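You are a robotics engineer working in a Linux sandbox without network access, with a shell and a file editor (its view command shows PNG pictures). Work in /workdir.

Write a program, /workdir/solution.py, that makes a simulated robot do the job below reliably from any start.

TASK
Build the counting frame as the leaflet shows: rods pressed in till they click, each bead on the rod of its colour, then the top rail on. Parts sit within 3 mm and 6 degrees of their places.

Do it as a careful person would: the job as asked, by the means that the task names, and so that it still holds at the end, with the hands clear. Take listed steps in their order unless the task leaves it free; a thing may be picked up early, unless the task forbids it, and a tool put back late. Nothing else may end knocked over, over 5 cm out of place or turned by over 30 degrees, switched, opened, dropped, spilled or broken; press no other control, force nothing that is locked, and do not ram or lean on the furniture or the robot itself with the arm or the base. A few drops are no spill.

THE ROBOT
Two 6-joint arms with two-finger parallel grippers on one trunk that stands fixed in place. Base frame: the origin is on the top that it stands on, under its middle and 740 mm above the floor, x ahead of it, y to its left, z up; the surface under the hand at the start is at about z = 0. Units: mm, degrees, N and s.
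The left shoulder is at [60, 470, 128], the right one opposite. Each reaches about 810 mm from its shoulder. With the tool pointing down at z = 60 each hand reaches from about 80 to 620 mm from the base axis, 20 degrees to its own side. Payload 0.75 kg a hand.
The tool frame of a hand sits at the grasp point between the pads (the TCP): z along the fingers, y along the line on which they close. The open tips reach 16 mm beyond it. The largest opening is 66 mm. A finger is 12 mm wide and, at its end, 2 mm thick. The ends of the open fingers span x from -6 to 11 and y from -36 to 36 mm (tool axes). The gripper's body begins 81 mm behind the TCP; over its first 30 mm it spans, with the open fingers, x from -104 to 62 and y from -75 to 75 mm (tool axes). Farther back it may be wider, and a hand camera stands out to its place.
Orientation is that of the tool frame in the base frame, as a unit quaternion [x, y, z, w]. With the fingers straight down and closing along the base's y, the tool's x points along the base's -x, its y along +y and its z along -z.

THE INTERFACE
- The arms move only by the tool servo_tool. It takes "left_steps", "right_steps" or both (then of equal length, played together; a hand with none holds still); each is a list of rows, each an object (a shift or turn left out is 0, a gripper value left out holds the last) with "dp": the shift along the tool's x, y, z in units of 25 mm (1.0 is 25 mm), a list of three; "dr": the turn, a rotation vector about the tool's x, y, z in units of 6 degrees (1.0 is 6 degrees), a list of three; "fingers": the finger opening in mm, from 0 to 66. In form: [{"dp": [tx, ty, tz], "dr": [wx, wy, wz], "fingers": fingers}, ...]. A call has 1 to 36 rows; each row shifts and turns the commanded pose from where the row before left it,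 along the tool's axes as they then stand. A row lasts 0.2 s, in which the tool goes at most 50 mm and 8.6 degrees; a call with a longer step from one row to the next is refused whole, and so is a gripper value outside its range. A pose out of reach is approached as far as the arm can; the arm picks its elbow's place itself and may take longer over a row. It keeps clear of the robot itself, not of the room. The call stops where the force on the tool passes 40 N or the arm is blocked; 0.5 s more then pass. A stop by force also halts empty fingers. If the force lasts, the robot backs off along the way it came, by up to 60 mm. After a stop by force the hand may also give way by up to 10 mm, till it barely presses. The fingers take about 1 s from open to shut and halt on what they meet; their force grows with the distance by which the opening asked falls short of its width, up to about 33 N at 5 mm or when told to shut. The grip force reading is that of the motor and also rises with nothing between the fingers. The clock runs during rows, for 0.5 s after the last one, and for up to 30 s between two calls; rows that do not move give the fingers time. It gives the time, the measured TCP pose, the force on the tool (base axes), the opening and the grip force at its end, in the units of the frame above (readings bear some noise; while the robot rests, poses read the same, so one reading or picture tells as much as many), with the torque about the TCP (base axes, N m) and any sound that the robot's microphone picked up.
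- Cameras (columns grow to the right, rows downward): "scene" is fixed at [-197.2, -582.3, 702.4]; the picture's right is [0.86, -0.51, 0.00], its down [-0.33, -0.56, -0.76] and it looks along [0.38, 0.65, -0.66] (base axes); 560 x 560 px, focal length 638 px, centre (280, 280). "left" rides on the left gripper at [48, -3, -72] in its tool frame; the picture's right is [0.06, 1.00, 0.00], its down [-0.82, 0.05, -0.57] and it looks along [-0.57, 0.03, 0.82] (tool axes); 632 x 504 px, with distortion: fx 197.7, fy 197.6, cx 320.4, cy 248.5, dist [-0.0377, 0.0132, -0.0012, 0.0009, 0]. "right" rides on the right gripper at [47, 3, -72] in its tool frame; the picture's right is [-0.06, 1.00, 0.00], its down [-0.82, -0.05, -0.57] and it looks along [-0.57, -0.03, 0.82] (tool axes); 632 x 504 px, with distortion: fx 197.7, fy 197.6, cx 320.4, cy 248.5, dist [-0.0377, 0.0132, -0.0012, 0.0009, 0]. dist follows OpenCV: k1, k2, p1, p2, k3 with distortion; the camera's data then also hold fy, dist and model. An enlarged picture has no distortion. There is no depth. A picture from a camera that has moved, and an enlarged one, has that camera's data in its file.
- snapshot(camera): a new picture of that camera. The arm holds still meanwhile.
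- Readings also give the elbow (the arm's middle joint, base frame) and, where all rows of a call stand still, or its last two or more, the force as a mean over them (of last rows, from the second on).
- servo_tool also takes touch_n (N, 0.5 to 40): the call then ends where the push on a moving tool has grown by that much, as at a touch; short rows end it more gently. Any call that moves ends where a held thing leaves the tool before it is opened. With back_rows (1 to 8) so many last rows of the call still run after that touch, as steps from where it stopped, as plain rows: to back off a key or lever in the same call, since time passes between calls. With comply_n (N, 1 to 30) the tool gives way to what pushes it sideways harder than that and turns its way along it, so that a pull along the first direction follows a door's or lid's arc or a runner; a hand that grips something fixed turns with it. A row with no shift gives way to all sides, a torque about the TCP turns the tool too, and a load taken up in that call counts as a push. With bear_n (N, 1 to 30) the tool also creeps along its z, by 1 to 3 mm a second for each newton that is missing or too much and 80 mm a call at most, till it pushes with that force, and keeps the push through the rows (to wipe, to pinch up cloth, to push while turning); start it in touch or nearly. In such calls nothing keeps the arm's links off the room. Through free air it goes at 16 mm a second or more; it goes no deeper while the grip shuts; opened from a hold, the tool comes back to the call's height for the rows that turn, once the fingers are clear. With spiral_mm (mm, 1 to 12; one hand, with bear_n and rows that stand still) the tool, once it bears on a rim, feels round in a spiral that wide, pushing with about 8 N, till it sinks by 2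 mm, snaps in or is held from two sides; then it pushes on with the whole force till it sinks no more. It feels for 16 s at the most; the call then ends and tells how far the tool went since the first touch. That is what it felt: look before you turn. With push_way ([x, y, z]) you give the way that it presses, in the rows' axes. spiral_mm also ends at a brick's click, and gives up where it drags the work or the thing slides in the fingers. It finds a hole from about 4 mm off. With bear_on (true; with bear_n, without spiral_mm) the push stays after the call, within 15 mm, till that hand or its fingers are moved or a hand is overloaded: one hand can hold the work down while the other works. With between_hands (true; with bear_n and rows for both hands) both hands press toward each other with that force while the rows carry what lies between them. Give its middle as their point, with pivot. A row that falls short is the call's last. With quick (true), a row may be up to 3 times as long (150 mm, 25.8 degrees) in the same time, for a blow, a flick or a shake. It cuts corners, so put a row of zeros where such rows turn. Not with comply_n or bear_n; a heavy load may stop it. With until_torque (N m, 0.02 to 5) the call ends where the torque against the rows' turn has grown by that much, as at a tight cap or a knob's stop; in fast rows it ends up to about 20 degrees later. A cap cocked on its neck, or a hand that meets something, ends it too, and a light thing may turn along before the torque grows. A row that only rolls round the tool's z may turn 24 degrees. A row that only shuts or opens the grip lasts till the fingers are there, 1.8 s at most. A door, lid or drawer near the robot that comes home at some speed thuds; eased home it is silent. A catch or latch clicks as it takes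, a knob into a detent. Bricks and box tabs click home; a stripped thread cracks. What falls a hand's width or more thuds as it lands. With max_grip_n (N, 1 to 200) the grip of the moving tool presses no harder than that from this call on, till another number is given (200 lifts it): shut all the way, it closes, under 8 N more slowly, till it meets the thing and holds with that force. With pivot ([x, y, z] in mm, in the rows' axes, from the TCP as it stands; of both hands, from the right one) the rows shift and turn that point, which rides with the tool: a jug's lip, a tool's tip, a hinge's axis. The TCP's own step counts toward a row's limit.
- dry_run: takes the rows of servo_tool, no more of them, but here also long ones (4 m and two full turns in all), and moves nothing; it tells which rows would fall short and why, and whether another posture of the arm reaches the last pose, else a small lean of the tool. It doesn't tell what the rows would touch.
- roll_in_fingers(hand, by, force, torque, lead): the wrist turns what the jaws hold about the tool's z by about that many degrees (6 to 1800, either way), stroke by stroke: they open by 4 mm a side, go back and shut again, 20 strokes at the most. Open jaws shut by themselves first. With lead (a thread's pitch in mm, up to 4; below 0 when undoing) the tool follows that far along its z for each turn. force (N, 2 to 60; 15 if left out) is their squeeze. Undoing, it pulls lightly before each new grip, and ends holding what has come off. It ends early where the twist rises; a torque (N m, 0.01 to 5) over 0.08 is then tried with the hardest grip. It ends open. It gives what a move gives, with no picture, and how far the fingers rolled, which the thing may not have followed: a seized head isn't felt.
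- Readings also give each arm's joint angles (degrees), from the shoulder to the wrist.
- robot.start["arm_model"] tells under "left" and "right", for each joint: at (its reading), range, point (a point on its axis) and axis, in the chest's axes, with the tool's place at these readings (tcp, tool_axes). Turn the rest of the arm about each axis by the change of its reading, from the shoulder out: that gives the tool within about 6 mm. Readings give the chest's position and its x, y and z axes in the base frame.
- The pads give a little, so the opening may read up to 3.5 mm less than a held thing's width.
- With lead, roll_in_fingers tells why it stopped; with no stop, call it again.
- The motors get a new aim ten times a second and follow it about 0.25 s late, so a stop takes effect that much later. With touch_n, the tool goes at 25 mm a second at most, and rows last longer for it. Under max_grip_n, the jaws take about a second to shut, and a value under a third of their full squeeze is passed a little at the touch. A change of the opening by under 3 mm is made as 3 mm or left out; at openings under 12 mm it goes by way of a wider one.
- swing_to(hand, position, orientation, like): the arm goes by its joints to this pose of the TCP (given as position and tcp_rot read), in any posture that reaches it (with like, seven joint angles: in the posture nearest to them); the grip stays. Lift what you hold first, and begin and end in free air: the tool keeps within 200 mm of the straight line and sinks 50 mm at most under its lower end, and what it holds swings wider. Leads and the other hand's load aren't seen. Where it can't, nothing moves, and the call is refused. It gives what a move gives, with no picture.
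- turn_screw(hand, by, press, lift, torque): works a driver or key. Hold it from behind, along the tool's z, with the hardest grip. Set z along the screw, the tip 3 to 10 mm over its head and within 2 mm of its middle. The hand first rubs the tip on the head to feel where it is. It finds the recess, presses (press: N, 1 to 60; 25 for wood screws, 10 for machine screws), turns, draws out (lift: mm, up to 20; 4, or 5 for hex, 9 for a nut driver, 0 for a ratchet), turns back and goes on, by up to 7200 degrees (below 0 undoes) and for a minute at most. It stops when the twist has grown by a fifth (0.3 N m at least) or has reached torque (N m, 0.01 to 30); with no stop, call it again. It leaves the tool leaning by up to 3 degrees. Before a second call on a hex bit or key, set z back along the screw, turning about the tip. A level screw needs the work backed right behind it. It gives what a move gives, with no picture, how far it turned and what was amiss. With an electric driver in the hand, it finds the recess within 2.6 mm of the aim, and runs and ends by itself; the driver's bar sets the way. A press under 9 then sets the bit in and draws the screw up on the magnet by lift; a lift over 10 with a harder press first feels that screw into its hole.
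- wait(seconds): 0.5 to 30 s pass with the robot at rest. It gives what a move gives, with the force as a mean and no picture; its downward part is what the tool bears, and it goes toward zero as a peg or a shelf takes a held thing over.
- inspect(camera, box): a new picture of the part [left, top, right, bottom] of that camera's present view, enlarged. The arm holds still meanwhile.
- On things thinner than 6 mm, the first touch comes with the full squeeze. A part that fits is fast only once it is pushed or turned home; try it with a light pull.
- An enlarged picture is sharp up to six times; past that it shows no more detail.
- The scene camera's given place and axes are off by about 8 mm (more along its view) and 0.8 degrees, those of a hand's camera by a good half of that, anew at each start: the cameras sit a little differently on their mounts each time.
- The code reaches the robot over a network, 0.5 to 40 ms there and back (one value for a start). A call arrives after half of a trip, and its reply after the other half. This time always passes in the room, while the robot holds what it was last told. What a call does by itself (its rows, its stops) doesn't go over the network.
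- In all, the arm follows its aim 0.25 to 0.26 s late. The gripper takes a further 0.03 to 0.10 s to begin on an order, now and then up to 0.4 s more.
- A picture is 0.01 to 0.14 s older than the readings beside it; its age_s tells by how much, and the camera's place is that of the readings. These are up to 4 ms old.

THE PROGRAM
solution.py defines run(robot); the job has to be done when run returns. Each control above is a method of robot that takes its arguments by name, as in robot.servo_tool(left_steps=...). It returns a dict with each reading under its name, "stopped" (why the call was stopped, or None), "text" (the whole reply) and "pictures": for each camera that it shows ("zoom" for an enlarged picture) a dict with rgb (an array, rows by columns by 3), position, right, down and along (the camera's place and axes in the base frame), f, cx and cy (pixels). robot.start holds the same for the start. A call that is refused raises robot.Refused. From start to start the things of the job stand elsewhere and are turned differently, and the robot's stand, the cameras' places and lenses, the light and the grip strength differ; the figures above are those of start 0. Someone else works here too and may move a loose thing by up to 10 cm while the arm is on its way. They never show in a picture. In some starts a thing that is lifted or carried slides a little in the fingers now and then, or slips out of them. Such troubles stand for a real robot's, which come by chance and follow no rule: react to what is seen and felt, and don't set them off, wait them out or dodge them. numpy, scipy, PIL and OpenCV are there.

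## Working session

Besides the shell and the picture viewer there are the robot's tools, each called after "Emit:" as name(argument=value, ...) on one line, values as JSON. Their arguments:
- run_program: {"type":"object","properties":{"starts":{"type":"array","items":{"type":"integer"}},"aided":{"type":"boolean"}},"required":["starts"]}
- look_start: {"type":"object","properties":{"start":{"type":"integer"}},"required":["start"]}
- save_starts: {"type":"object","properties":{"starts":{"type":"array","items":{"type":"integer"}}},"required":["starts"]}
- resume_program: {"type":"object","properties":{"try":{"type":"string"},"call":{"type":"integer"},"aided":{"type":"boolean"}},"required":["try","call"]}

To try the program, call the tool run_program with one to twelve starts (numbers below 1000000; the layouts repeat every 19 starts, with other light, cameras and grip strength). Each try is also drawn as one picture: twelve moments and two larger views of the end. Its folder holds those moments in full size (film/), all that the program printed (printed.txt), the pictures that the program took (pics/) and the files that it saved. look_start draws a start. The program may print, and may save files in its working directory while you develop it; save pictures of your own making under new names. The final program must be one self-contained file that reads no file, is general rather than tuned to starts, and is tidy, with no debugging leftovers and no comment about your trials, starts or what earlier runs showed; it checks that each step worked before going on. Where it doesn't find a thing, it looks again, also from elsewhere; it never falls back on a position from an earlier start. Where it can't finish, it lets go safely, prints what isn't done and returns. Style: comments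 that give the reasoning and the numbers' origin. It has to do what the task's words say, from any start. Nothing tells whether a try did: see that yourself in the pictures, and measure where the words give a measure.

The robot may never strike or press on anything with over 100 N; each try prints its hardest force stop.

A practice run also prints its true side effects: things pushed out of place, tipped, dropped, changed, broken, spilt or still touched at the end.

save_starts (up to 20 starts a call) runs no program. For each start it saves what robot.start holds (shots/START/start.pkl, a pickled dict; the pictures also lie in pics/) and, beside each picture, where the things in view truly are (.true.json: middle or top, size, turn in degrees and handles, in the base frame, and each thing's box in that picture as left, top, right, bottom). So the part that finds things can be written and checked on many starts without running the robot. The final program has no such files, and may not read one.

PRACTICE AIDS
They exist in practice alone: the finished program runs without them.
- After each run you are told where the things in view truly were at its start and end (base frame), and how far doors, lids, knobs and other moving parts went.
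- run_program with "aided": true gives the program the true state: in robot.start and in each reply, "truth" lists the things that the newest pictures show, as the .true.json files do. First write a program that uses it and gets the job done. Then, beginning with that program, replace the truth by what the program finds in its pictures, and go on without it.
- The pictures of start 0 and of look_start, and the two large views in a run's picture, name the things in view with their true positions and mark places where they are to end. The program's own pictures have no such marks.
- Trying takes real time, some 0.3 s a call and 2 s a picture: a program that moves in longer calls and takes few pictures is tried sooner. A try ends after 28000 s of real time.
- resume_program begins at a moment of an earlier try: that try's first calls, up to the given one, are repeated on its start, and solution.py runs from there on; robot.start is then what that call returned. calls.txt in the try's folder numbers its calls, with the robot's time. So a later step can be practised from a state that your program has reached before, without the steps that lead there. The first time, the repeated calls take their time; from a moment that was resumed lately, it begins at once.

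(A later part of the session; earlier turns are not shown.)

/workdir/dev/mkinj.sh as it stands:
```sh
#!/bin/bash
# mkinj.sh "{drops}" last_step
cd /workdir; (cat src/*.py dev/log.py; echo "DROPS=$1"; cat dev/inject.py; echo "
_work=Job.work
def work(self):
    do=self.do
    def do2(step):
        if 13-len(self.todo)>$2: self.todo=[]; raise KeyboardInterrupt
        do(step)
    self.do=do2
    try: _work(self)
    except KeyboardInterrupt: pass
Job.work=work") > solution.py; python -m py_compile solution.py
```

```bash
cd /workdir && cat src/45_find.py src/50_room.py src/60_hand.py
```

```text
# -------------------------------------------------------------- finding things

def levelled(fit, point, z=0.0):
    """The fitted pose without its tilt, kept the same at this point of the thing."""
    place = flat(0, 0, yaw_of(fit.pose), z)
    return shifted(place, (apply(fit.pose, point) - apply(place, point)) * [1, 1, 0])


def dots_seen(picture, base):
    """How many of the base's dots show their own colour."""
    return sum(picture.share(colour, ring(dot, 3, 8)[0])
               for colour, dot in zip(ROD_COLOURS, apply(base, BASE.dots)))


def find_board(pictures, board, middle=(250, 30), span=480):
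    """Pose of a board, or None. The base is turned the way that its dots say."""
    score, guess = board.seek(pictures, middle, span)
    if score < 0.4:
        return None
    if board is BASE:
        guess = max(board.ways(guess), key=lambda way: sum(dots_seen(picture, way) for picture in pictures))
    # With something at one of its ends, the guess is off lengthwise.
    fits = [fit for picture in pictures for along in (0, -10, 10, -20, 20)
            if (fit := board.fit(picture, guess @ flat(along, 0, 0)))]
    best = max(fits, key=lambda fit: fit.support - fit.doubt[:2].max(), default=None)
    return levelled(best, board.holes[1]) if best and best.support > 0.5 else None


def find_beads(pictures, colour, boards):
    """Poses of the beads of one colour that lie on the mat, in the tray or on
    one of these boards. Their size and round outline tell them from the dots
    and labels on the base."""
    fits = []
    for picture in pictures:
        for patch in picture.patches(colour):
            level = 3.0   # the tray's floor is at 4
            for board in boards:
                top = board.shape.size[2]
                if board.shape.is_under(board.place, picture.on_level(patch, top + 7.5).mean(0)):
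                    level = top
            middle, sides, _ = cv2.minAreaRect(picture.on_level(patch, level + 7.5)[:, :2].astype(np.float32))
            if 20 < min(sides) and max(sides) < 46:
                fit = BEAD.fit(picture, flat(*middle, 0, level))
                if fit and BEAD.shows(picture, fit.pose, colour) > 0.5:
                    fits.append(fit)
    places = []
    for fit in sorted(fits, key=lambda fit: fit.doubt[:2].max() - fit.support):
        if all(np.linalg.norm(fit.pose[:2, 3] - other[:2, 3]) > 25 for other in places):
            places.append(levelled(fit, UP * 7.5, fit.pose[2, 3]))
    return places


def rod_stands(pictures, hole):
    """A rod's foot is at least half as bright as the wood round it; an empty hole, a tenth (in blue)."""
    middle, around = ring(hole, 1.5)[0], ring(hole, 10)[0]
    for picture in pictures:
        inside, outside = (np.median(sample(picture.rgb[..., 2], picture.pixel(points)[None]))
                           for points in (middle, around))
        if picture.share("wood", around) > 0.6 and inside < 0.3 * outside:
            return False
    return True


def find_strays(pictures, shape, colour, room):
    """Middles and axes, the likeliest first, of parts that may lie askew, as after a
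    fall. The ends of a patch give two lines of sight; of all ways to lay the
    part between them, the one counts that the other pictures bear out best."""
    length, heights = shape.size.max(), np.arange(4, 130, 4.0)[:, None]
    colour, signs, ends, strays = colour or shape.tint, [], [], []
    for picture in pictures:
        for part in room.parts:
            if (part.colour or part.shape.tint) == colour:
                picture.blot_out(apply(part.place, part.shape.corners))
        signs.append(-picture.mask("mat").astype(np.float32))
        for patch in picture.patches(colour):
            along, across = np.linalg.svd(patch - patch.mean(0), full_matrices=False)[2] @ patch.T
            if np.ptp(across) < 3 * shape.thickness * picture.scale(picture.on_level(patch, 30)):
                cv2.fillPoly(signs[-1], [patch.astype(np.int32)], 1)
                ends += permutations(picture.on_level(patch[end], heights) for end in (along.argmin(), along.argmax()))
    for first, last in ends:
        ways = (last - first[:, None]).reshape(-1, 3)
        lines = np.repeat(first, len(last), 0)[:, None] + np.linspace(0.1, 0.9, 7)[:, None] * length * unit(ways)[:, None]
        votes = sum(sample(sign, picture.pixel(lines)).mean(1) for picture, sign in zip(pictures, signs))
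        # A patch of another length may be half hidden or two parts, so that weighs less than one picture.
        votes -= np.minimum(0.8, 3 * np.abs(np.linalg.norm(ways, axis=1) / length - 1))
        # It rests on something on the mat, and only its far end can be inside anything, as in a hole.
        lowest, far = lines[..., 2].min(1), (lines[:, 3, 0] < -100) | (np.abs(lines[:, 3, 1]) > 550)
        votes[(room.gap(lines[:, :-1]) < 0) | (lowest < 2) | (lowest > 50) | far] = 0
        best = votes.argmax()
        strays.append((votes[best], lines[best].mean(0), unit(ways[best])))
    return [(middle, axis) for votes, middle, axis in sorted(strays, key=lambda stray: -stray[0]) if votes > 1]


def find_tray(pictures):
    score, place = best_rectangle(*ground_map(pictures, "grey", (11,), (250, -30), 450), 190, 190, range(0, 90, 3))
    return place if score > 0.4 else None


def find_leaflet(pictures):
    """Pose of the middle of the leaflet's front edge, y pointing to its back. It
    faces the robot; the edge is where 420 mm of paper meet the mat."""
    score, place = best_rectangle(*ground_map(pictures, "paper", (0,), (450, 0), 430), 420, 24,
                                  range(-130, -49, 2), open_side=True)
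    return place @ flat(0, -12, 0) if score > 0.3 else None

# ------------------------------------------------------------ what is in the way

# Points on the gripper's body in its tool frame: its front, the camera and its back.
HOUSING = [*product(np.linspace(-104, 62, 13), np.linspace(-75, 75, 12), [-81]),
           *product((42, 52, 62), (-12, 0, 12), [-68]), *product((-110, 0, 62), (-50, 50), (-130, -190))]


def hand_points(opening):
    """The body's points and the fingers', which grow from 12 x 2 mm at their
    tips to 60 x 42 mm at the body."""
    points = list(HOUSING)
    for z in np.arange(16, -81, -9.5):
        half, thick = min(30, 6 + 0.34 * (16 - z)), 2 + 0.41 * (16 - z)
        points += [(x, side * (opening / 2 + out), z) for side in (-1, 1) for out in (0, thick / 2, thick)
                   for x in np.linspace(-half, half, 2 + int(half / 6))]
    return np.array(points, float)


class Room:
    """Everything that the arms must keep off: fixed boxes, and the parts where they are now."""

    def __init__(self):
        self.boxes, self.parts = {}, []
        self.put("mast foot", np.eye(4), (104, 104, 130), is_round=True)
        self.put("mast", flat(-130, 0, 0), (300, 70, 900))
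        for y in (-470, 470):
            self.put(f"arm's plate {y}", flat(62, y, 0), (206, 206, 7), is_round=True)
            self.put(f"arm's turret {y}", flat(62, y, 0), (128, 128, 160), is_round=True)
            self.put(f"arm's case {y}", flat(-70, y, 0), (140, 104, 65))

    def put(self, name, place, size, is_round=False):
        """place is the middle of the box's underside."""
        self.boxes[name] = (place, np.array(size, float), is_round)

    def put_tray(self, place):
        """Its rim: 190 mm square and 12 mm high."""
        for turns in range(4):
            self.put(f"tray rim {turns}", place @ flat(0, 0, 90 * turns) @ flat(0, 92, 0), (190, 7, 12))

    def put_leaflet(self, edge):
        """It stands like a tent, 265 mm high and 193 mm deep, with the wall right behind it."""
        self.put("leaflet", edge @ pose(turn([-20, 0, 0])) @ flat(0, 40, 0), (440, 80, 285))
        self.put("leaflet's back", edge @ flat(0, 140, 0), (440, 100, 268))
        self.put("wall", flat(edge[0, 3] + 1200, 0, 0), (2000, 2000, 1000))

    def gap(self, points, skip=None):
        """For each set of points, its least distance from all things (100 at most)."""
        gap = np.full(len(points), 100.0)
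        middles = points.mean(1)
        radius = np.linalg.norm(points - middles[:, None], axis=2).max()
        lying = [(part.place, part.shape.size, part.shape.is_round)
                 for part in self.parts if part.held is None and part is not skip]
        for place, size, is_round in [*self.boxes.values(), *lying]:
            to_box = inv(place @ pose(pos=UP * size[2] / 2))
            near = (np.abs(apply(to_box, middles)) - size / 2).max(1) < radius + gap
            own = np.abs(apply(to_box, points[near]))
            if is_round:
                own[..., :2] = np.linalg.norm(own[..., :2], axis=-1, keepdims=True)
            gap[near] = np.minimum(gap[near], (own - size / 2).max(2).min(1))
        return gap

    def gap_at(self, point):
        return self.gap(point[None, None])[0]

# ------------------------------------------------------------------ the hands

MARGIN = 15.0     # kept from everything while travelling; the tool trails its path by up to 10 mm
CEILING = 148.0   # above the rods' tops (132): safe even if they have been moved meanwhile


class Hand(Arm):
    """An arm with its camera, that finds its way round the things in the room."""

    def __init__(self, robot, side, room):
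        super().__init__(robot, side)
        self.room, self.drawn_mount = room, self.mount
        view = robot.start["pictures"][side]
        self.gains = white_balance(view["rgb"])
        self.whole = Picture(view, self.mount, self.gains)   # the view, in the tool frame
        self.part = None                                     # what it holds
        self.shunned = []                                    # postures that didn't work, each with a penalty
        self.parking = pose(downward(0), (290, self.sign * 440, 330))
        self.open_middle = pose(downward(0), (250, self.sign * 180, 310))

    def look(self, points=None, margin=10.0, past_load=True):
        """A picture; enlarged to these points, if any are given."""
        box = None
        if points is not None:
            own = apply(inv(self.tool), points)
            pixels, rim = self.whole.pixel(own), margin * self.whole.scale(own)
            low, high = pixels.min(0) - rim, pixels.max(0) + rim
            half = self.whole.size / 2 * np.clip(np.max((high - low) / self.whole.size), 1 / 6, 1)
            middle = np.clip((low + high) / 2, half, self.whole.size - half)
            if half[0] < self.whole.size[0] / 3:
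                box = np.r_[middle - half, middle + half].round().astype(int).tolist()
        if box:
            data = self.robot.inspect(camera=self.side, box=box)["pictures"]["zoom"]
        else:
            data = self.robot.snapshot(camera=self.side)["pictures"][self.side]
        picture = Picture(data, self.tool @ self.mount, self.gains)
        if self.part and past_load:
            shape = self.part.shape
            middle = UP * shape.size[2] / 2
            picture.blot_out(apply(self.tool @ self.part.held, (shape.cloud - middle) * (1 + 5 / shape.size) + middle))
        return picture

    def sees(self, tools, points):
        """Whether all points lie between the picture's upper edge (17 degrees
        behind the tool's z) and the fingertips (25 degrees before it)."""
        ray = np.einsum("nji,nkj->nki", tools[:, :3, :3], points - tools[:, None, :3, 3]) - self.mount[:3, 3]
        ahead, aside = np.degrees(np.arctan2(-ray[..., 0], ray[..., 2])), np.abs(ray[..., 1]) / ray[..., 2]
        return np.all((ahead > -13) & (ahead < 22) & (aside < 0.8), 1)

    def viewpoints(self, points):
        """Roomy postures, drawn at random, from which the camera looks down on all these points."""
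        low, high = np.array([-90, -45, -5, -70, 30, -130]), np.array([90, 50, 125, 70, 120, 130])
        low, high = np.maximum(low, self.chain.limits[:, 0] + 8), np.minimum(high, self.chain.limits[:, 1] - 8)
        q = np.random.default_rng(0).uniform(low, high, (60000, 6))
        tools = self.tool_at(q)
        ray = points.mean(0) - (tools @ self.mount)[:, :3, 3]
        q = q[self.sees(tools, points) & self.chain.in_range(q, 4) & (angle_between(ray, -UP) < 42)
              & (np.linalg.norm(ray, axis=1) < 550) & (angle_between(tools[:, :3, 2], -UP) < 45)
              & (tools[:, 2, 3] > 180) & (self.sign * tools[:, 1, 3] > -130)]
        return q[self.gap(q) > 2 * MARGIN] if len(q) else q

    def body(self, q, opening=None):
        """Where the gripper's points are, for a stack of joint angles. Without
        an opening: as it is now, with what it holds."""
        points = hand_points(opening or self.width)
        if self.part and not opening:
            points = np.vstack([points, apply(self.part.held, self.part.shape.cloud)])
        tools = self.tool_at(q)
        return points @ tools[:, :3, :3].transpose(0, 2, 1) + tools[:, None, :3, 3]

    def gap(self, q, opening=None, skip=None):
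        """Room left round the gripper and the forearm (45 mm in radius); only the
        fingers may come near the table. The robot keeps the gripper, but not its
        load, off its own shoulder, which catches things up to 100 mm from its
        axis once they are 33 mm up."""
        q = np.reshape(q, (-1, 6))
        body, forearm = self.body(q, opening), apply(self.stand, self.chain.forearm(q + self.zero))
        gap = np.min([self.room.gap(body, skip), self.room.gap(forearm) - 45, body[:, :len(HOUSING), 2].min(1)], 0)
        if self.part and not opening:
            load = body[:, -len(self.part.shape.cloud):]
            aside = np.linalg.norm(load[..., :2] - self.chain.shoulder[:2], axis=2)
            gap = np.minimum(gap, np.maximum(aside - 100, 33 - load[..., 2]).min(1))
        return gap

    def shun(self, tool, penalty=20.0):
        """Have later plans prefer other postures to this one."""
        self.shunned.append((self.joints_for(tool), penalty))

    @contextmanager
    def trying(self, tool):
        """Shun this posture if what is done from it goes wrong."""
        try:
            yield
        except Trouble:
            self.shun(tool)
            raise

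    def dislike(self, q):
        return sum(np.where(np.abs(q - bad).max(1) < 5, penalty, 0) for bad, penalty in self.shunned)

    def can_work(self, tool, rise):
        """Whether there is a roomy way to above a pose, and the robot allows the way down to it."""
        above = shifted(tool, UP * rise)
        route = self.route(self.joints_for(above), MARGIN + 3)
        allowed = route and self.allows(np.vstack([*route, self.joints_for(between(above, tool, 15))]))
        if not allowed:
            self.shun(tool, np.inf)
        return allowed

    def height(self, q):
        """Of the lowest point of the hand and its load."""
        return self.body(np.reshape(q, (-1, 6)))[..., 2].min()

    def sweep(self, a, b):
        """Joint angles from a to b, in steps that fit a row."""
        way = self.chain.forward(np.linspace(a, b, 9))
        length = np.linalg.norm(np.diff(way[:, :3, 3], axis=0), axis=1).max() * 8
        swing = np.linalg.norm(turn_of(way[1:, :3, :3] @ way[:-1, :3, :3].transpose(0, 2, 1)), axis=1).max() * 8
        return np.linspace(a, b, int(max(length / 36, swing / 7.5)) + 2)[1:]

    def is_free(self, q, sweep, margin):
        """Whether a sweep from q keeps this margin, also midway between its steps."""
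        path = np.vstack([q, sweep])
        path = np.vstack([path, (path[1:] + path[:-1]) / 2])
        return self.gap(path).min() > margin and self.height(path) > margin

    def climb(self, q, rise, back, least, aside=None):
        """Joint angles from q straight up, drawn back toward the shoulder, where the
        arm reaches higher; before that, perhaps aside (x, y and a turn about the
        vertical). None if that leaves less than the least room."""
        tool = corner = self.tool_at(q)
        tools = np.zeros((0, 4, 4))
        if aside is not None:
            corner = pose(turn(UP * aside[2]) @ tool[:3, :3], tool[:3, 3] + (aside[0], aside[1], 0))
            tools = np.vstack([between(tool, corner, 12, 5), [corner] * 2])   # it waits for the tool to catch up
        inward = unit((self.chain.shoulder - corner[:3, 3]) * [1, 1, 0])
        path = self.joints_for(np.vstack([tools, between(corner, shifted(corner, UP * rise + inward * back), 30)]))
        return np.vstack([q, path]) if self.chain.in_range(path).all() and self.gap(path).min() > least else None

    def ways_up(self, q):
        """Straight ways from q up to ever more room, each with what speaks against it."""
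        least, lacking = min(MARGIN, self.gap(q)[0] - 1), max(0.0, CEILING + 4 - self.height(q))
        ways = [(q[None], 5 * lacking)]
        for rise in {lacking / 2, lacking, lacking + 40, lacking + 90, lacking + 160} - {0}:
            for back in (0, 50, 100, 170):
                if (way := self.climb(q, rise, back, least)) is not None:
                    ways.append((way, rise + back + 5 * max(0.0, lacking - rise)))
                    break
        return ways

    def ways_out(self, q, middle, margin):
        """Ways from a tight place, as under the shoulder or beside the mast, to a
        posture in the open; those first that lead away from the arm's own foot."""
        room, lacking = self.gap(q)[0] - 1, max(0.0, CEILING + 4 - self.height(q))
        outward = unit((self.tool_at(q)[:3, 3] - self.chain.shoulder) * [1, 1, 0])
        asides = [None] + [(*(turn(UP * heading) @ outward * size)[:2], spin) for spin in (0, -45, 45)
                           for heading in (0, 45, -45, 90, -90, 135, -135, 180) for size in (45, 90)]
        for least, aside in product((margin, margin - 10), asides):
            for rise, back in ((lacking, 0), (lacking + 40, 60), (lacking + 40, 150), (lacking / 2, 0)):
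                way = self.climb(q, rise, back, min(least, room), aside)
                if way is not None and self.is_free(way[-1], across := self.sweep(way[-1], middle), margin):
                    yield way, across
                    break

    def route(self, goal, margin=MARGIN):
        """Joint angles that lead up and across, and then down to the goal's,
        without touching anything. None if there is no such way."""
        options = sorted(product(self.ways_up(self.q), self.ways_up(goal)), key=lambda pair: pair[0][1] + pair[1][1])
        for (up, _), (down, _) in options:
            across = self.sweep(up[-1], down[-1])
            route = np.vstack([up[1:], across]), down[::-1][1:]
            if self.is_free(up[-1], across, margin) and self.allows(np.vstack(route)):
                return route
        middle = np.r_[self.joints_for(self.open_middle)[:5], (self.q[5] + goal[5]) / 2]
        outs = (np.vstack([way[1:], across]) for way, across in islice(self.ways_out(self.q, middle, margin), 20))
        if (out := next(filter(self.allows, outs), None)) is not None:
            for way, _ in islice(self.ways_out(goal, middle, margin), 4):
                route = np.vstack([out, self.sweep(middle, way[-1])]), way[::-1][1:]
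                if self.allows(np.vstack(route)):
                    return route
        return None

    def can_go(self, goal):
        q = self.joints_for(goal)
        return self.chain.in_range(q) and self.gap(q)[0] > MARGIN and self.route(q) is not None

    def go(self, path, **options):
        """Follow a path through free air and come to rest at its end."""
        went = self.follow(path, rest=2, **options)
        self.check_grip()
        if not went:
            raise Trouble(f"the {self.side} hand was stopped on its way")

    def shift(self, goal, **options):
        """Go straight to a pose nearby."""
        path = self.joints_for(between(self.tool, goal, 12))
        if not self.chain.in_range(path[-1]):
            raise Trouble(f"the {self.side} hand doesn't reach that far")
        if not self.in_step:
            self.get_in_step()
        self.go(path, **options)

    def travel(self, goal, check=None):
        """Go to a pose. check is shown a picture before the hand comes down among the things."""
        if not self.in_step:
            self.get_in_step()
        route = self.route(self.joints_for(goal))
        if route is None:
            raise Trouble(f"the {self.side} hand finds no free way")
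        across, down = route
        if check and self.height(self.joints_for(goal)) < CEILING and len(down):
            self.go(across)
            check(self.look())
            self.go(down)
        else:
            self.go(np.vstack([across, down]))
        self.in_step = False

    def park(self):
        if np.linalg.norm(self.tool[:3, 3] - self.parking[:3, 3]) > 50:
            self.travel(self.parking)

    def holds(self, shape):
        """The pads give, so the opening reads up to 3.5 mm less than the part's width."""
        return -3.5 < self.width - shape.thickness < 1.5

    def check_grip(self):
        if self.part and not self.holds(self.part.shape):
            part, self.part = self.part, None
            self.room.parts.remove(part)
            raise Trouble(f"the {part} slipped out of the fingers")
```

```bash
cd /workdir && cat src/70_calibrate.py src/75_plan.py; cat dev/log.py dev/inject.py
```

```text
# ---------------------------------------------------------------- calibration

def sight_base(picture, near=(250, 50), span=350):
    """Pose of the base as a camera of uncertain pose sees it, or None."""
    score, guess = BASE.seek([picture], near, span)
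    if score > 0.4:
        fits = [Fit(picture, BASE.outline, way, (30, 30, 20, 5, 5, 8), 8) for way in BASE.ways(guess)]
        fit = max(fits, key=lambda fit: fit.support + 0.2 * dots_seen(picture, fit.pose))
        if fit.support > 0.8:
            return Fit(picture, BASE.outline, fit.pose, (30, 30, 30, 8, 8, 8), 2).pose
    return None


def calibration_views(hand, base, count):
    """Postures that show the whole base and differ as much as can be."""
    q, chosen = hand.viewpoints(apply(base, BASE.corners * [1.15, 1.3, 1])), [hand.q]
    for _ in range(min(count, len(q))):
        apart = np.linalg.norm((q[:, None] - chosen) * [1, 1, 1, 1, 1, 0.5], axis=2).min(1)
        chosen.append(q[apart.argmax()])
    return sorted(chosen[1:], key=lambda view: view[5])   # the wrist's roll is the slow joint


def adjust(hand, sights, base, doubt):
    """Find the joints' zeros, the camera's seat, the arm's stand and the base's
    place from sights of the base, each a pair of joint readings and the base's
    pose in the camera. doubt says how well base is known (mm and degrees).
    Gives the base's pose and each sight's miss in mm."""
    q, seen = (np.array(column) for column in zip(*sights))
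    foot = pose(pos=hand.chain.shoulder * [1, 1, 0])
    # How far each unknown usually is from its drawn value, in the order of parts().
    spread = np.r_[[1] * 3, [3] * 3, [4] * 3, [0.4] * 3, 6, 6, 1, 0.6, 0.6, doubt]

    def parts(x):
        stand = foot @ nudge(np.r_[x[12:17], 0]) @ inv(foot)
        return x[:6], hand.drawn_mount @ nudge(x[6:12]), stand, base @ flat(*x[17:])

    def misses(x):
        zero, mount, stand, place = parts(x)
        error = inv(place) @ stand @ hand.chain.forward(q + zero) @ mount @ seen
        middle = BASE.holes[1]
        return np.hstack([(error @ np.append(middle, 1))[:, :3] - middle, 3 * turn_of(error[:, :3, :3])])

    def cost(x):
        return np.r_[misses(x).ravel() / 0.35, x / spread]   # sights scatter by 0.35 mm and 0.12 degrees

    x = least_squares(cost, np.zeros(20), x_scale=spread).x
    hand.zero, hand.mount, hand.stand, place = parts(x)
    hand.whole.camera = hand.mount
    return place, np.abs(misses(x)).max(1)


def calibrate(hand, base, known):
    """The fingertips lie up to 6 degrees from where they are read, mostly because
    each joint's zero is off. Sights of the base from several sides bring that
    down to about half a mm. Gives the base's pose; if that is known, it is kept,
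    so that both arms agree on where things are."""
    sights, found, miss = [], base, None
    doubt = (0.3, 0.3, 0.1) if known else (100, 100, 30)
    for q in calibration_views(hand, base, 8):
        if not hand.can_go(hand.tool_at(q)):
            continue
        hand.travel(hand.tool_at(q))
        picture = hand.look(apply(found, BASE.corners), margin=45 if len(sights) < 2 else 20)
        place = sight_base(picture, found[:2, 3], 170)
        if place is not None:
            sights.append((hand.q, inv(picture.camera) @ place))
            found, miss = adjust(hand, sights, base, doubt)
    while len(sights) > 5 and miss.max() > 1.2:   # leave out a sight that disagrees with the others
        del sights[miss.argmax()]
        found, miss = adjust(hand, sights, base, doubt)
    if len(sights) < 5 or miss.max() > 2.5:
        raise Trouble(f"the {hand.side} hand's sights of the base don't agree")
    return found

# ------------------------------------------------------------------- planning

ROD_TOP = BASE.size[2] - ROD.sunk + ROD.size[2]


class Step:
    """One part to be put on the base. Heights are those of its underside: where
    it meets its counterpart, where it is let go and where it is to end."""

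    def __init__(self, shape, hole, meets, ends, free=None, colour=None):
        self.shape, self.hole, self.colour, self.kind = shape, hole, colour, (shape, colour)
        self.meets, self.ends, self.free = meets, ends, free or ends
        self.rise = max(shape.clear, meets + 20 - self.free)   # from there up to where the hand takes aim
        self.clicked = False

    def seat(self, base, height):
        return base @ pose(pos=(BASE.holes[self.hole][0], 0, height))

    def __str__(self):
        what = f"{self.colour} bead" if self.colour else self.shape.name
        return what + ("" if self.shape is RAIL else f" at the {ROD_COLOURS[self.hole]} dot")


def leaflet_steps():
    """The steps in the leaflet's order. A bead is let go 60 mm up at the lowest,
    which keeps the camera above the rods; it slides the last 32 mm."""
    top, steps = BASE.size[2], []
    steps += [Step(ROD, hole, top, top - ROD.sunk) for hole in range(3)]
    for colour, count in BEADS.items():
        for ends in top + BEAD.size[2] * np.arange(count):
            steps.append(Step(BEAD, ROD_COLOURS.index(colour), ROD_TOP, ends, max(60, ends + 3), colour))
    return steps + [Step(RAIL, 1, ROD_TOP, top - ROD.sunk + ROD.shoulder)]


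def ease(hand, tools, part, rise, least, spare=4):
    """How well the hand can work on a part at each of these poses, coming from
    rise above it: room to spare (15 mm at most) less the strain on the joints.
    It is -inf out of reach, nearly level or with less than the least room."""
    q = np.array([hand.joints_for(shifted(tools, UP * rise * share)) for share in (0, 0.5, 1)])
    good = hand.chain.in_range(q, spare).all(0) & (angle_between(tools[:, :3, 2], -UP) < 65)
    score = np.full(len(tools), -np.inf)
    if good.any():
        q = q[:, good]
        gap = np.min([hand.gap(level, part.shape.opening, part) for level in q], 0)
        # The wrist is stiffest unrolled, and a nearly straight elbow has no reach to spare.
        strain = np.abs(q[0][:, [3, 5]]) @ [0.06, 0.03] + 0.4 * np.maximum(0, 36 - q[2, :, 2])
        # The robot is likely to refuse the gripper's middle within about 190 mm of the arm's own foot.
        from_foot = (tools[good] @ [0, 0, -60, 1])[:, :3] - hand.chain.shoulder * [1, 1, 0]
        strain += np.maximum(0, 200 - np.linalg.norm(from_foot, axis=1)) + hand.dislike(q[0])
        score[good] = np.where(gap > least, np.minimum(gap, 15) - strain, -np.inf)
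    return score


def best_pick(hand, part, grasp):
    """Ease of the best way to take a part, the part's pose turned to suit that
    way, and the pose it will have in the tool."""
    shape = part.shape
    ways = shape.ways(part.place)
    tools = ways @ grasp
    # Leaning, a fingertip's corner comes lower; it has to stay 2.5 mm off what the part lies on.
    tips = np.array([(x, y * (shape.opening / 2 + 2), 16, 1) for x in (-6, 6) for y in (-1, 1)])
    floor = max(0.0, apply(part.place, shape.corners)[:, 2].min())
    rise = np.maximum(0, floor + 2.5 - (tools @ tips.T)[:, 2].min(1))
    tools = shifted(tools, np.outer(rise, UP))
    score = np.where(rise < 7, ease(hand, tools, part, shape.clear, 2), -np.inf)
    best = score.argmax()
    return score[best], ways[best], inv(tools[best]) @ ways[best]


def best_drop(hand, part, held, goal, rise):
    """Ease of the best way to bring a part to its goal, and the goal turned to suit that way.
    Until it is in the hand, some room and reach are kept spare for a grip that turns out otherwise."""
    ways = part.shape.ways(goal)
    least, spare = (2, 0.5) if hand.part else (2 if goal[2, 3] < 6 else 6, 4)
    score = ease(hand, ways @ inv(held), part, rise, least, spare)
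    return score.max(), ways[score.argmax()]


def best_carry(hands, parts, goal, rise, for_fitting=True):
    """The easiest way to bring one of these parts to a goal: hand, part, its
    turned pose, its pose in the tool and the turned goal. None if there is no way."""
    best, plan = -np.inf, None
    for cost, grasp in parts[0].shape.grasps(for_fitting):
        if best > 30 - cost:
            break
        for hand in hands:
            for part in parts:
                picking, way, held = best_pick(hand, part, grasp)
                if picking + 15 - cost > best:
                    dropping, end = best_drop(hand, part, held, goal, rise)
                    if picking + dropping - cost > best:
                        best, plan = picking + dropping - cost, (hand, part, way, held, end)
    return plan


def view_past_rail(hand, above, base):
    """From straight above the base, the held rail hides it. Gives a pose beside
    that one from which one end of the base and much of its top are to be seen."""
    offsets = np.array([(x, y, 0) for x in (0, -30, 30, -60, 60) for y in (-85, 85, -60, 60)])
    views = shifted(above, offsets @ base[:3, :3].T)
    q, top = hand.joints_for(views), apply(base, BASE.corners[:4])
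    score = (40 * (hand.sees(views, top[[0, 3]]) | hand.sees(views, top[[1, 2]]))
             + 30 * np.mean([hand.sees(views, dot[None]) for dot in apply(base, BASE.dots)], 0)
             + np.abs(offsets) @ [-0.1, 0.3, 0] - hand.dislike(q))
    return views[np.where(hand.chain.in_range(q, 2) & (hand.gap(q) > MARGIN), score, -np.inf).argmax()]


def free_spots(room, hands, shape):
    """Poses on the bare mat with room for a part and the fingers round it,
    those first that are handiest: some 330 mm from these arms' shoulders."""
    grid = [flat(x, y, 0) @ rest for x in range(80, 481, 25) for y in range(-300, 301, 25) for rest in shape.rests]
    gaps = room.gap(np.array([apply(place, shape.cloud) for place in grid]))

    def drawback(entry):
        place, gap = entry
        return max(abs(np.linalg.norm((place[:3, 3] - hand.chain.shoulder)[:2]) - 330) for hand in hands) - min(gap, 70)

    return [place for place, gap in sorted(zip(grid, gaps), key=drawback) if gap > 25]

# ---- dev logging
import pickle,sys,traceback
np.set_printoptions(precision=2,suppress=True,linewidth=200)
PICS=[]; CTX=[]
import builtins
_LOG=[]
def print(*a,**k):
    t=' '.join(map(str,a)); _LOG.append(t)
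    if not t.startswith((' ','STEP','survey','ready')): builtins.print(t)
def _wrap(cls,name,after=None,before=None):
    f=getattr(cls,name)
    def g(self,*a,**k):
        CTX.append(name)
        if before: before(self,*a,**k)
        try: r=f(self,*a,**k)
        finally: CTX.pop()
        if after: after(self,r,*a,**k)
        return r
    setattr(cls,name,g)
def _look(self,p,*a,**k):
    PICS.append(dict(tag='/'.join(c for c in CTX if c not in('do','mount','fetch','thread','travel')),rgb=(p.rgb*255).clip(0,255).astype(np.uint8),focal=p.focal,centre=p.centre,lens=p.lens,camera=p.camera,clear=np.packbits(p.clear) if self.part else None,tool=self.tool,side=self.side,q=self.q))
_wrap(Hand,'look',_look)
def _loc(self,f,hand,part):
    if part.shape is BASE: return
    if f is None: print(f'   [{len(PICS)-1}] locate {part}: NONE'); return
    d=inv(part.place)@f.pose; PICS[-1].update(fit=f.pose,guess=part.place,shape=part.shape.name,colour=part.colour)
    print(f'   [{len(PICS)-1}] locate {part}: sup {f.support:.2f} d',d[:3,3],turn_of(d[:3,:3]))
def _loc0(self,hand,part): self._last=(part.place,part.shape.name)
_wrap(Job,'sight',_loc)
def _lb0(self,hand,step): self._b0=self.base.place; self._n0=len(PICS)
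def _lb(self,r,hand,step):
    d=inv(self._b0)@self.base.place; PICS[-1].update(fit=self.base.place,shape='base'); print(f'   [{len(PICS)-1}] locate base: n {len(PICS)-self._n0} d',d[:3,3],yaw_of(d).round(2))
_wrap(Job,'locate_base',_lb,_lb0)
def _mg0(self,hand): hand._held0=hand.part.held
def _mg(self,f,hand):
    if f is None: print(f'   [{len(PICS)-1}] grip: NONE'); PICS[-1].update(fit=hand.tool@hand._held0,guess=hand.tool@hand._held0,shape=hand.part.shape.name,held=True); return
    g=hand.tool@hand._held0; d=inv(g)@f.pose; h=UP*hand.part.shape.grip_height; PICS[-1].update(fit=f.pose,guess=g,shape=hand.part.shape.name,colour=hand.part.colour,held=True)
    print(f'   [{len(PICS)-1}] grip: sup {f.support:.2f} d',apply(d,h)-h,turn_of(d[:3,:3]),'tip',d[:3,3],'w',hand.width,'g',hand.reply[hand.side+'_finger_force'])
_wrap(Job,'measure_grip',_mg,_mg0)
def _trim(self,r,goal,point=(0,0,0),**k): print('   trim',r,apply(self.tool,point)-apply(goal,point),turn_of(self.tool[:3,:3]@goal[:3,:3].T))
_wrap(Arm,'trim',_trim)
def _low0(self,*a,**k): self._tr=[]
def _low(self,r,goal,pt,force,short=0):
    print(f'   lower {r:.1f} click {self.clicked} F',self.force,'lat/z/Fz/est:',' '.join(f'{np.linalg.norm((apply(t,pt)-apply(goal,pt))[:2]):.1f}/{(apply(t,pt)-apply(goal,pt))[2]:.0f}/{F[2]:.0f}/{e:.0f}' for t,F,e in self._tr),'tilt',turn_of(self.tool[:3,:3]@goal[:3,:3].T))
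MOVES=[]
def _fol0(self,path,**k): self._q0=self.q
def _fol(self,r,path,**k): MOVES.append(dict(side=self.side,ctx=list(CTX),q0=self._q0,path=path[-3:],q=self.q,cmd=self.command,ok=r,held=bool(self.part)))
_wrap(Arm,'follow',_fol,_fol0)
_wrap(Arm,'lower',_low,_low0)
def _send(self,r,*a,**k):
    if CTX and 'lower' in CTX: self._tr.append((self.tool,self.force,(self.command[1]-self.q[1]-self.lag(self.q)[1,1])*4600/np.linalg.norm((self.tool[:3,3]-self.chain.shoulder)[:2])))
    t=[l for l in self.reply['text'].split('\n') if 'heard' in l or 'reach' in l]
    if not r or t: print('   !! send',CTX,r,self.reply['stopped'],t,'t',self.reply['t'],self.tool[:3,3])
_wrap(Arm,'send',_send)
_wrap(Arm,'allows',lambda s,r,p: None if r else print('   !! refused',CTX,p[-1].round(0)))
_wrap(Job,'do',before=lambda s,st:print('STEP',st,'t',max(h.reply['t'] for h in s.hands)))
_wrap(Job,'take',before=lambda s,h,p,way,held:print(f'  pick {p} {h.side} lean {angle_between(held[:3,2],-UP):.0f} at',way[:3,3],h.joints_for(way@inv(held)).round(0)))
_wrap(Job,'survey',lambda s,r:print('survey:',[(str(p),p.place[:3,3].round(0).tolist()) for p in s.room.parts if p not in s.built.values()]))
_wrap(Job,'get_ready',lambda s,r:print('ready',[(h.zero.round(1).tolist()) for h in s.hands],s.base.place[:2,3],yaw_of(s.base.place)))
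for n in('shift','travel'): _wrap(Hand,n)
for n in('aim','confirm','press_home','set_down','hover','relay','lay_aside','let_go','thread','mount','fetch'): _wrap(Job,n)
_run=run
def run(robot):
    try: _run(robot)
    except Exception: print(traceback.format_exc())
    finally:
        open('log.txt','w').write('\n'.join(_LOG)+'\n')
        for e in PICS: e['jpg']=cv2.imencode('.jpg',e.pop('rgb')[...,::-1],[cv2.IMWRITE_JPEG_QUALITY,97])[1]
        pickle.dump(PICS,open('pics.pkl','wb')); pickle.dump(MOVES,open('moves.pkl','wb'))

# ---- dev: drop some parts on the way (practice only)
_rng=None; _done=set()
_aim=Job.aim
def aim(self,hand,step):
    global _rng
    if _rng is None: _rng=np.random.default_rng(int(abs(hand.robot.start['left_position'][0]*10)))
    k=12-len(self.todo)+1
    if k in DROPS and k not in _done:
        _done.add(k); part=hand.part
        _,way=best_drop(hand,part,part.held,step.seat(self.base.place,step.free),step.rise)
        R=hand.route(hand.joints_for(shifted(way@inv(part.held),UP*step.rise)))
        if R is not None:
            path=np.vstack(R); hand.go(path[:max(1,int(len(path)*_rng.uniform(0.15,0.9)))])
        print('DROP',part,(hand.tool@part.held)[:3,3].round())
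        hand.grip(part.shape.thickness+6,rest=3); hand.check_grip()
    return _aim(self,hand,step)
Job.aim=aim
def _fa(self,f,pic,middle,axis):
    PICS[-1].update(shape=self.name,fit=f.pose if f else pose(pos=middle))
    print(f'   [{len(PICS)-1}] askew {self.name}',middle.round(),axis,f and (round(f.support,2),apply(f.pose,UP*self.size[2]/2).round(1),f.pose[:3,2]))
_wrap(Shape,'fit_askew',_fa); _wrap(Job,'look_at_seat',lambda s,r,st:print('   seat',st,st in s.built))
_JOB=[]
_wrap(Job,'__init__',lambda s,r,*a:_JOB.append(s))
_lower=Arm.lower
def lower(self,goal,point,force,short=0.0):
    k=13-len(_JOB[0].todo)
    def drop(k):
        if k in DROPS and k not in _done and 'thread' in CTX and 'aim' not in CTX:
            _done.add(k); print('DROP',k,self.part,(self.tool@self.part.held)[:3,3].round())
            self.grip(self.part.shape.thickness+8,rest=3); self.check_grip()
    drop(k+100); r=_lower(self,goal,point,force,short); drop(k+200); return r
Arm.lower=lower
```

```bash
cd /workdir && cat src/80_job.py
```

```text
# -------------------------------------------------------------------- the job

# Where the left hand looks round from: x, y, heading and lean, 330 mm up; the
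# right hand does so mirrored. The second set is for what the first didn't show.
STATIONS = ([(80, 230, 0, -8), (260, 230, 0, 0), (370, 230, 0, 18)],
            [(150, 120, -60, 10), (300, 150, -45, 15), (160, 260, 90, 0), (330, 330, 45, 10)])

# Hardest push. A rod clicks at about 15 N, and slides in the fingers at 20 to 26 N.
PUSH = {ROD: 22, PIN: 32, RAIL: 12}


class Job:
    def __init__(self, robot):
        self.room, self.troubles = Room(), (Trouble, robot.Refused)
        self.hands = [Hand(robot, side, self.room) for side in ("left", "right")]
        self.todo = leaflet_steps()
        self.base = None
        self.built = {}     # the parts on the base, by their steps
        self.doubted = []   # places where a close look didn't bear out a part

    # ---- knowing where things are

    def loose(self, shape, colour=None):
        return [part for part in self.room.parts if part.shape is shape and part.colour == colour
                and part.held is None and part not in self.built.values()]

    def set_base(self, place):
        self.base.place = place
        for step, part in self.built.items():
            part.place = step.seat(place, step.ends)

    def call_on(self, hand):
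        """Only one hand is over the table at a time."""
        for other in self.hands:
            if other is not hand:
                other.park()

    def views(self, stations):
        for hand in self.hands:
            self.call_on(hand)
            for x, y, heading, lean in stations:
                goal = pose(downward(hand.sign * heading, lean), (x, hand.sign * y, 330))
                if hand.reaches(goal) and hand.can_go(goal):
                    hand.travel(goal)
                    yield hand.look()

    def get_ready(self):
        """Until the table has been looked over, the hands stay above the tallest
        thing on it, the leaflet."""
        self.room.put("unseen", flat(500, 0, 0), (800, 1000, 270))
        sights = (sight_base(picture) for stations in STATIONS for picture in self.views(stations))
        place = next((sight for sight in sights if sight is not None), None)
        if place is None:
            raise Trouble("the base isn't to be seen")
        place = flat(*place[:2, 3], yaw_of(place))
        for hand in self.hands:
            self.call_on(hand)
            place = calibrate(hand, place, known=hand is not self.hands[0])
        self.base = Part(BASE, place)

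    def survey(self):
        """Find everything afresh. If parts for the next step are lacking, look from
        more places, then at that step's seat, and then for any that lie askew."""
        pictures, step = [], self.todo[0]
        held = [hand.part for hand in self.hands if hand.part]
        for stations in STATIONS:
            pictures += self.views(stations)
            base, leaflet, tray = find_board(pictures, BASE), find_leaflet(pictures), find_tray(pictures)
            if base is None or leaflet is None:
                continue
            self.room.boxes.pop("unseen", None)
            self.room.put_leaflet(leaflet)
            if tray is not None:
                self.room.put_tray(tray)
            self.set_base(base)
            self.built.pop(step, None)
            blocks, self.room.parts = self.loose(BLOCK), [self.base, *self.built.values(), *held]
            self.add_loose(pictures, blocks)
            if held or not self.lacks(step):
                return
        if base is None or leaflet is None:
            raise Trouble("the base or the leaflet isn't to be seen")
        self.look_at_seat(step)
        if step not in self.built:
            self.add_strays(pictures, step)

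    def lacks(self, step):
        return len(self.loose(*step.kind)) < sum(other.kind == step.kind for other in self.todo)

    def add_loose(self, pictures, known_blocks):
        """Add the things that lie or stand as they usually do."""
        for picture, part in product(pictures, self.built.values()):
            picture.blot_out(apply(part.place, part.shape.corners))
        places = {board: find_board(pictures, board) for board in (BLOCK, RAIL)}
        for block in known_blocks:   # it may just be hidden
            if places[BLOCK] is None and not any(BLOCK.has_left(picture, block.place) for picture in pictures):
                places[BLOCK] = block.place
        found = [Part(board, place) for board, place in places.items() if place is not None]
        boards = [self.base, *found]
        if places[BLOCK] is not None:
            found += [Part(ROD, pose(pos=hole - UP * (ROD.sunk + 1))) for hole in apply(places[BLOCK], BLOCK.holes)
                      if rod_stands(pictures, hole)]
        beads = [Part(BEAD, place, colour) for colour in BEADS for place in find_beads(pictures, colour, boards)]
        found += [bead for bead in beads if self.room.gap_at(bead.middle) > 2]   # neither on a rod nor on the leaflet
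        # What still seems to be at a doubted place lies askew there.
        self.room.parts += [part for part in found if all(np.linalg.norm(part.middle - at) > 6 for at in self.doubted)]

    def close_looks(self, hands, points):
        """Up to three pictures by these hands, from sides 25 degrees apart; first
        from where the points look largest."""
        options, sides = [], []
        for hand in hands:
            tools = hand.tool_at(hand.viewpoints(points))
            sights = unit(points - (tools @ hand.mount)[:, None, :3, 3])
            options += [(sight, hand, tool) for sight, tool in zip(sights, tools)]
        for sight, hand, tool in sorted(options, key=lambda option: -option[0].var(0).sum()):
            if len(sides) < 3 and all(angle_between(sight.mean(0), side) > 25 for side in sides):
                sides.append(sight.mean(0))
                self.call_on(hand)
                if hand.can_go(tool):
                    hand.travel(tool)
                    yield hand.look(points, margin=25)

    def look_at_seat(self, step):
        """A part may be in its seat though its step didn't end well, as when it slipped out just above it."""
        part = Part(step.shape, step.seat(self.base.place, step.ends), step.colour)
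        if self.is_seated(self.hover(step, part), step, part):
            self.built[step] = part
            self.room.parts.append(part)

    def add_strays(self, pictures, step):
        """Take close looks at the four likeliest places, until no part is lacking."""
        shape, tried = step.shape, []
        for middle, axis in find_strays(pictures, shape, step.colour, self.room):
            if len(tried) == 4 or not self.lacks(step):
                break
            if any(np.linalg.norm(middle - other) < 15 for other in tried) or self.room.gap_at(middle) < 0:
                continue
            tried.append(middle)
            looks = self.close_looks(self.hands, middle + np.outer([-0.5, 0.5], axis) * shape.size.max())
            fit = next(filter(None, (shape.fit_askew(picture, middle, axis) for picture in looks)), None)
            if fit and self.room.gap_at((part := Part(shape, fit.pose, step.colour)).middle) > 2:   # not a known one
                self.room.parts.append(part)

    def check_unmoved(self, picture):
        """Someone may have moved a thing."""
        for part in self.room.parts:
            if isinstance(part.shape, Board) and part.held is None and part.shape.has_left(picture, part.place):
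                raise Trouble(f"the {part} isn't where it was")

    def sight(self, hand, part):
        """The fit of a part that should be under the hand, or None. If it can't be
        made out from here, the hand looks from elsewhere and comes back."""
        here, corners = hand.tool, apply(part.place, part.shape.corners)
        fit = part.shape.fit(hand.look(corners), part.place)
        if fit is None:
            fits = (part.shape.fit(picture, part.place) for picture in self.close_looks([hand], corners))
            if fit := next(filter(None, fits), None):
                hand.travel(here)
        return fit

    def locate(self, hand, part):
        if not (fit := self.sight(hand, part)):
            raise Trouble(f"the {part} isn't where it was")
        return fit

    def locate_base(self, hand, step):
        self.set_base(levelled(self.locate(hand, self.base), BASE.holes[step.hole]))

    def is_seated(self, hand, step, part, within=3.0):
        """Whether a hand above a step's seat sees the part in it, no more than so far too high."""
        self.locate_base(hand, step)
        part.place = step.seat(self.base.place, step.ends)
        corners = apply(part.place, part.shape.corners)
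        if step.shape is BEAD:
            return BEAD.tops_stack(hand.look(corners), part.place)
        fit = self.sight(hand, part)
        return fit is not None and (apply(fit.pose, part.shape.corners) - corners)[:, 2].max() < within

    def measure_grip(self, hand):
        """A part shifts as the fingers shut and may slide on the way, so see how it sits in them.
        Its outline can settle on the fingers' edges instead, hence several first guesses."""
        part = hand.part
        shape, guess = part.shape, hand.tool @ part.held
        picture = hand.look(apply(guess, shape.corners), margin=6, past_load=False)
        slack = (4, 1, 4, 1.5, 5, 0.01 if shape.is_round else 1.5)
        fits = [Fit(picture, shape.held_outline, guess, slack, 3, UP * shape.grip_height, (x, 0, z))
                for x in (0, -5, 5) for z in (0, -5, 5)]
        fit = max(fits, key=lambda fit: fit.support - 0.03 * fit.stray)
        if fit.support < 0.5:
            return None
        part.held = inv(hand.tool) @ fit.pose
        return fit

    # ---- handling parts

    def take(self, hand, part, way, held):
        """Shut the fingers on a part."""
        shape, part.place = part.shape, way
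        self.call_on(hand)
        hand.grip(shape.opening, rest=0)
        with hand.trying(way @ inv(held)):
            hand.travel(shifted(way @ inv(held), UP * shape.clear), self.check_unmoved)
            self.doubted.append(part.middle)
            fit = self.locate(hand, part)
            self.doubted.pop()
            askew = isinstance(shape, Rod) or angle_between(fit.pose[:3, 2], UP) > 6
            part.place = fit.pose if askew else levelled(fit, UP * shape.size[2], fit.pose[2, 3])
            goal = part.place @ inv(held)
            hand.shift(shifted(goal, UP * 3))
            hand.trim(goal, (0, 0, PAD), within=0.8)
            hand.grip(0, rest=2)
            if not hand.holds(shape):
                hand.grip(shape.opening)
                raise Trouble(f"the fingers didn't shut on the {part}")
        hand.part, part.held, hand.clicked = part, held, False

    def pick(self, hand, part, way, held):
        """Take a part and lift it out of the block or the tray; less far under the
        arm's own shoulder. A rod that leans in its hole comes out along its length."""
        self.take(hand, part, way, held)
        out = part.place[:3, 2] if angle_between(part.place[:3, 2], UP) < 30 else UP
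        lifts = [shifted(hand.tool, out * rise) for rise in (30, 13)]
        hand.shift(max(lifts, key=lambda tool: min(3, hand.gap(hand.joints_for(tool))[0])))

    def let_go(self, hand, place, rise):
        part, above = hand.part, shifted(hand.tool, UP * rise)
        hand.relax()
        hand.grip(part.shape.opening, rest=2)
        hand.part, part.held, part.place = None, None, place
        hand.shift(above)

    def lay_aside(self, hand, spot):
        part = hand.part
        _, way = best_drop(hand, part, part.held, spot, part.shape.clear)
        hand.travel(shifted(way @ inv(part.held), UP * part.shape.clear), self.check_unmoved)
        self.measure_grip(hand)
        goal = way @ inv(part.held)
        hand.shift(shifted(goal, UP * 5))
        hand.lower(goal, part.held[:3, 3], 5, short=-1)
        self.let_go(hand, way, part.shape.clear)

    def set_down(self, hand):
        """Lay the held part on a free spot. A hand that gets to none hasn't left
        the place that it took the part from, and lowers it there."""
        part = hand.part
        options = (best_drop(hand, part, part.held, spot, part.shape.clear)
                   for spot in free_spots(self.room, [hand], part.shape)[::5])
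        for way in islice((way for score, way in options if score > -10), 8):
            if hand.can_work(way @ inv(part.held), part.shape.clear):
                return self.lay_aside(hand, way)
        if hand.lower(shifted(hand.tool, -UP * hand.height(hand.q)), part.held[:3, 3], 5) > 3 and hand.pressing < 5:
            raise Trouble(f"there is no room to set the {part} down")
        hand.shun(hand.tool)
        self.let_go(hand, hand.tool @ part.held, part.shape.clear)

    def choose(self, parts, goal, rise, for_fitting=True):
        """The easiest way to take one of these parts for a goal that the robot allows, or None."""
        while plan := best_carry(self.hands, parts, goal, rise, for_fitting):
            hand, part, way, held, end = plan
            self.call_on(hand)
            if hand.can_work(way @ inv(held), part.shape.clear) and hand.can_work(end @ inv(held), rise):
                return plan[:4]
        return None

    def relay(self, parts, goal, rise):
        """Where no hand can bring one of these parts to a goal in one go, lay it
        on the mat where one can. Gives the way to take it from there, or None."""
        shape = parts[0].shape
        for spot in free_spots(self.room, self.hands, shape)[:12 + 2 * len(shape.rests)]:
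            if (best_carry(self.hands, [Part(shape, spot)], goal, rise)
                    and (first := self.choose(parts, spot, shape.clear, for_fitting=False))):
                self.pick(*first)
                self.lay_aside(first[0], spot)
                return self.choose([first[1]], goal, rise)
        return None

    def fetch(self, step):
        """Take up a part for this step; first any that has fallen onto the base, where it is in the way."""
        loose, goal = self.loose(*step.kind), step.seat(self.base.place, step.free)
        fallen = [part for part in loose if BASE.is_under(self.base.place, apply(part.place, part.shape.cloud)).any()]
        for parts in filter(None, (fallen, loose)):
            if plan := self.choose(parts, goal, step.rise) or self.relay(parts, goal, step.rise):
                self.pick(*plan)
                return plan[0]
        raise Trouble(f"the {step} is out of reach" if loose else f"no {step} is to be found")

    def aim(self, hand, step):
        """The tool's pose for letting the part go, from fresh looks at the base and the part."""
        part = hand.part
        score, way = best_drop(hand, part, part.held, step.seat(self.base.place, step.free), step.rise)
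        if score == -np.inf:
            self.set_down(hand)
            raise Trouble(f"the {step} can't be put on as it is held")
        own = inv(self.base.place) @ way
        above = shifted(way @ inv(part.held), UP * step.rise)
        view = view_past_rail(hand, above, self.base.place) if step.shape is RAIL else above
        with hand.trying(view):
            hand.travel(view, self.check_unmoved)
            self.locate_base(hand, step)
        planned = part.held
        if not self.measure_grip(hand):
            self.set_down(hand)
            raise Trouble(f"the {step} has twisted in the fingers")
        if view is not above or np.linalg.norm(turn_of(planned[:3, :3].T @ part.held[:3, :3])) > 4:
            hand.shift(shifted(self.base.place @ own @ inv(part.held), UP * step.rise))
        return self.base.place @ own @ inv(part.held)

    def thread(self, hand, step):
        """Bring the held part into its hole or onto its rod, lifting it and taking
        aim again when it catches. The camera is least sure of how far ahead of it the
        part is, so later tries also go a little beyond and short of the aim. Gives
        the tool's pose for letting go."""
        for ahead in (0, 0, -1.5, 1.5):
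            goal = self.aim(hand, step)
            goal = shifted(goal, ahead * unit(-goal[:3, 0] * [1, 1, 0]))
            # A bead is on once it is past the rod's shoulder; the rod and the rail go on to their seats.
            level = max(step.free, step.meets - 22)
            inside, point = shifted(goal, UP * (level - step.free)), hand.part.held[:3, 3]
            ready = hand.lifted(inside, point, step.meets + 3 - level)
            hand.shift(shifted(ready, UP * 2))
            hand.trim(ready, point)
            if hand.lower(inside, point, 12, short=0 if step.shape is BEAD else 5) < 2:
                return goal
            hand.shift(shifted(goal, UP * step.rise))
        hand.shun(goal)
        raise Trouble(f"the {step} catches each time")

    def mount(self, hand, step):
        part, goal = hand.part, self.thread(hand, step)
        if step.shape is BEAD:
            hand.shift(goal)
        else:
            hand.lower(goal, part.held[:3, 3], PUSH[step.shape], short=-5)
            if hand.pressing < 5 and not hand.clicked:
                raise Trouble(f"the {step} met no seat")
        self.built[step], step.clicked = part, hand.clicked
        self.let_go(hand, step.seat(self.base.place, step.ends), step.rise)

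    def press_home(self, step):
        """A rod that hasn't clicked stands straight in its hole once it is let go.
        Taken by its pin, it can't slide in the fingers: their tips bear on its shoulder."""
        rod = self.built[step]
        rod.shape = PIN
        plan = self.choose([rod], rod.place, PIN.clear)
        if plan is None:
            raise Trouble(f"the {step} is out of reach")
        hand = plan[0]
        self.take(*plan)
        hand.lower(hand.tool, rod.held[:3, 3], PUSH[PIN], short=-8)
        step.clicked = hand.clicked
        self.let_go(hand, rod.place, PIN.clear)
        return hand

    def hover(self, step, part):
        """Bring a hand to where it would be after putting this part on."""
        goal = step.seat(self.base.place, step.free)
        options = [(*best_drop(hand, part, inv(grasp), goal, step.rise), hand, grasp, cost)
                   for hand in self.hands for cost, grasp in part.shape.grasps(True)]
        score, way, hand, grasp, _ = max(options, key=lambda option: option[0] - option[4])
        if score == -np.inf:
            raise Trouble(f"the {step} is out of reach")
        self.call_on(hand)
        hand.travel(shifted(way @ grasp, UP * step.rise), self.check_unmoved)
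        return hand

    def confirm(self, hand, step):
        """See that the part sits where it should. A rod stands 1 mm high before it
        clicks, so one that hasn't been heard has to be seen lower than that."""
        if step.shape is ROD and not step.clicked:
            hand = self.press_home(step)
        if not self.is_seated(hand, step, self.built[step], 0.7 if step.shape is ROD and not step.clicked else 3):
            raise Trouble(f"the {step} isn't in its seat")

    def do(self, step):
        if step in self.built:
            hand = self.hover(step, self.built[step])
        else:
            hand = next((hand for hand in self.hands if hand.part), None) or self.fetch(step)
            self.call_on(hand)
            self.mount(hand, step)
        with hand.trying(shifted(hand.tool, -UP * step.rise)):
            self.confirm(hand, step)

    def work(self):
        failures, surveyed = 0, False
        while self.todo and failures < 5:
            try:
                if self.base is None:
                    self.get_ready()
                for hand in self.hands:
                    if hand.part and failures > 1:   # it may go better with another grip
                        self.set_down(hand)
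                if not surveyed:
                    self.survey()
                self.do(self.todo[0])
                self.todo.pop(0)
                failures, surveyed, self.doubted = 0, True, []
            except self.troubles as trouble:
                print(f"Looking again: {trouble}.")
                failures, surveyed = failures + 1, False

    def leave(self):
        """Set down what is still held, and take the hands away."""
        for hand in self.hands:
            try:
                if hand.part:
                    self.set_down(hand)
                hand.park()
            except self.troubles as trouble:
                print(f"Not cleared away: {trouble}.")


def run(robot):
    job = Job(robot)
    job.work()
    job.leave()
    print("Not done: " + ", ".join(map(str, job.todo)) + "." if job.todo else "The counting frame is built.")
```

```bash
cd /workdir && dev/mkinj.sh "{1,112}" 12 && echo ok && tail -15 solution.py
```

```text
ok
            _done.add(k); print('DROP',k,self.part,(self.tool@self.part.held)[:3,3].round())
            self.grip(self.part.shape.thickness+8,rest=3); self.check_grip()
    drop(k+100); r=_lower(self,goal,point,force,short); drop(k+200); return r
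Arm.lower=lower

_work=Job.work
def work(self):
    do=self.do
    def do2(step):
        if 13-len(self.todo)>12: self.todo=[]; raise KeyboardInterrupt
        do(step)
    self.do=do2
    try: _work(self)
    except KeyboardInterrupt: pass
Job.work=work
```

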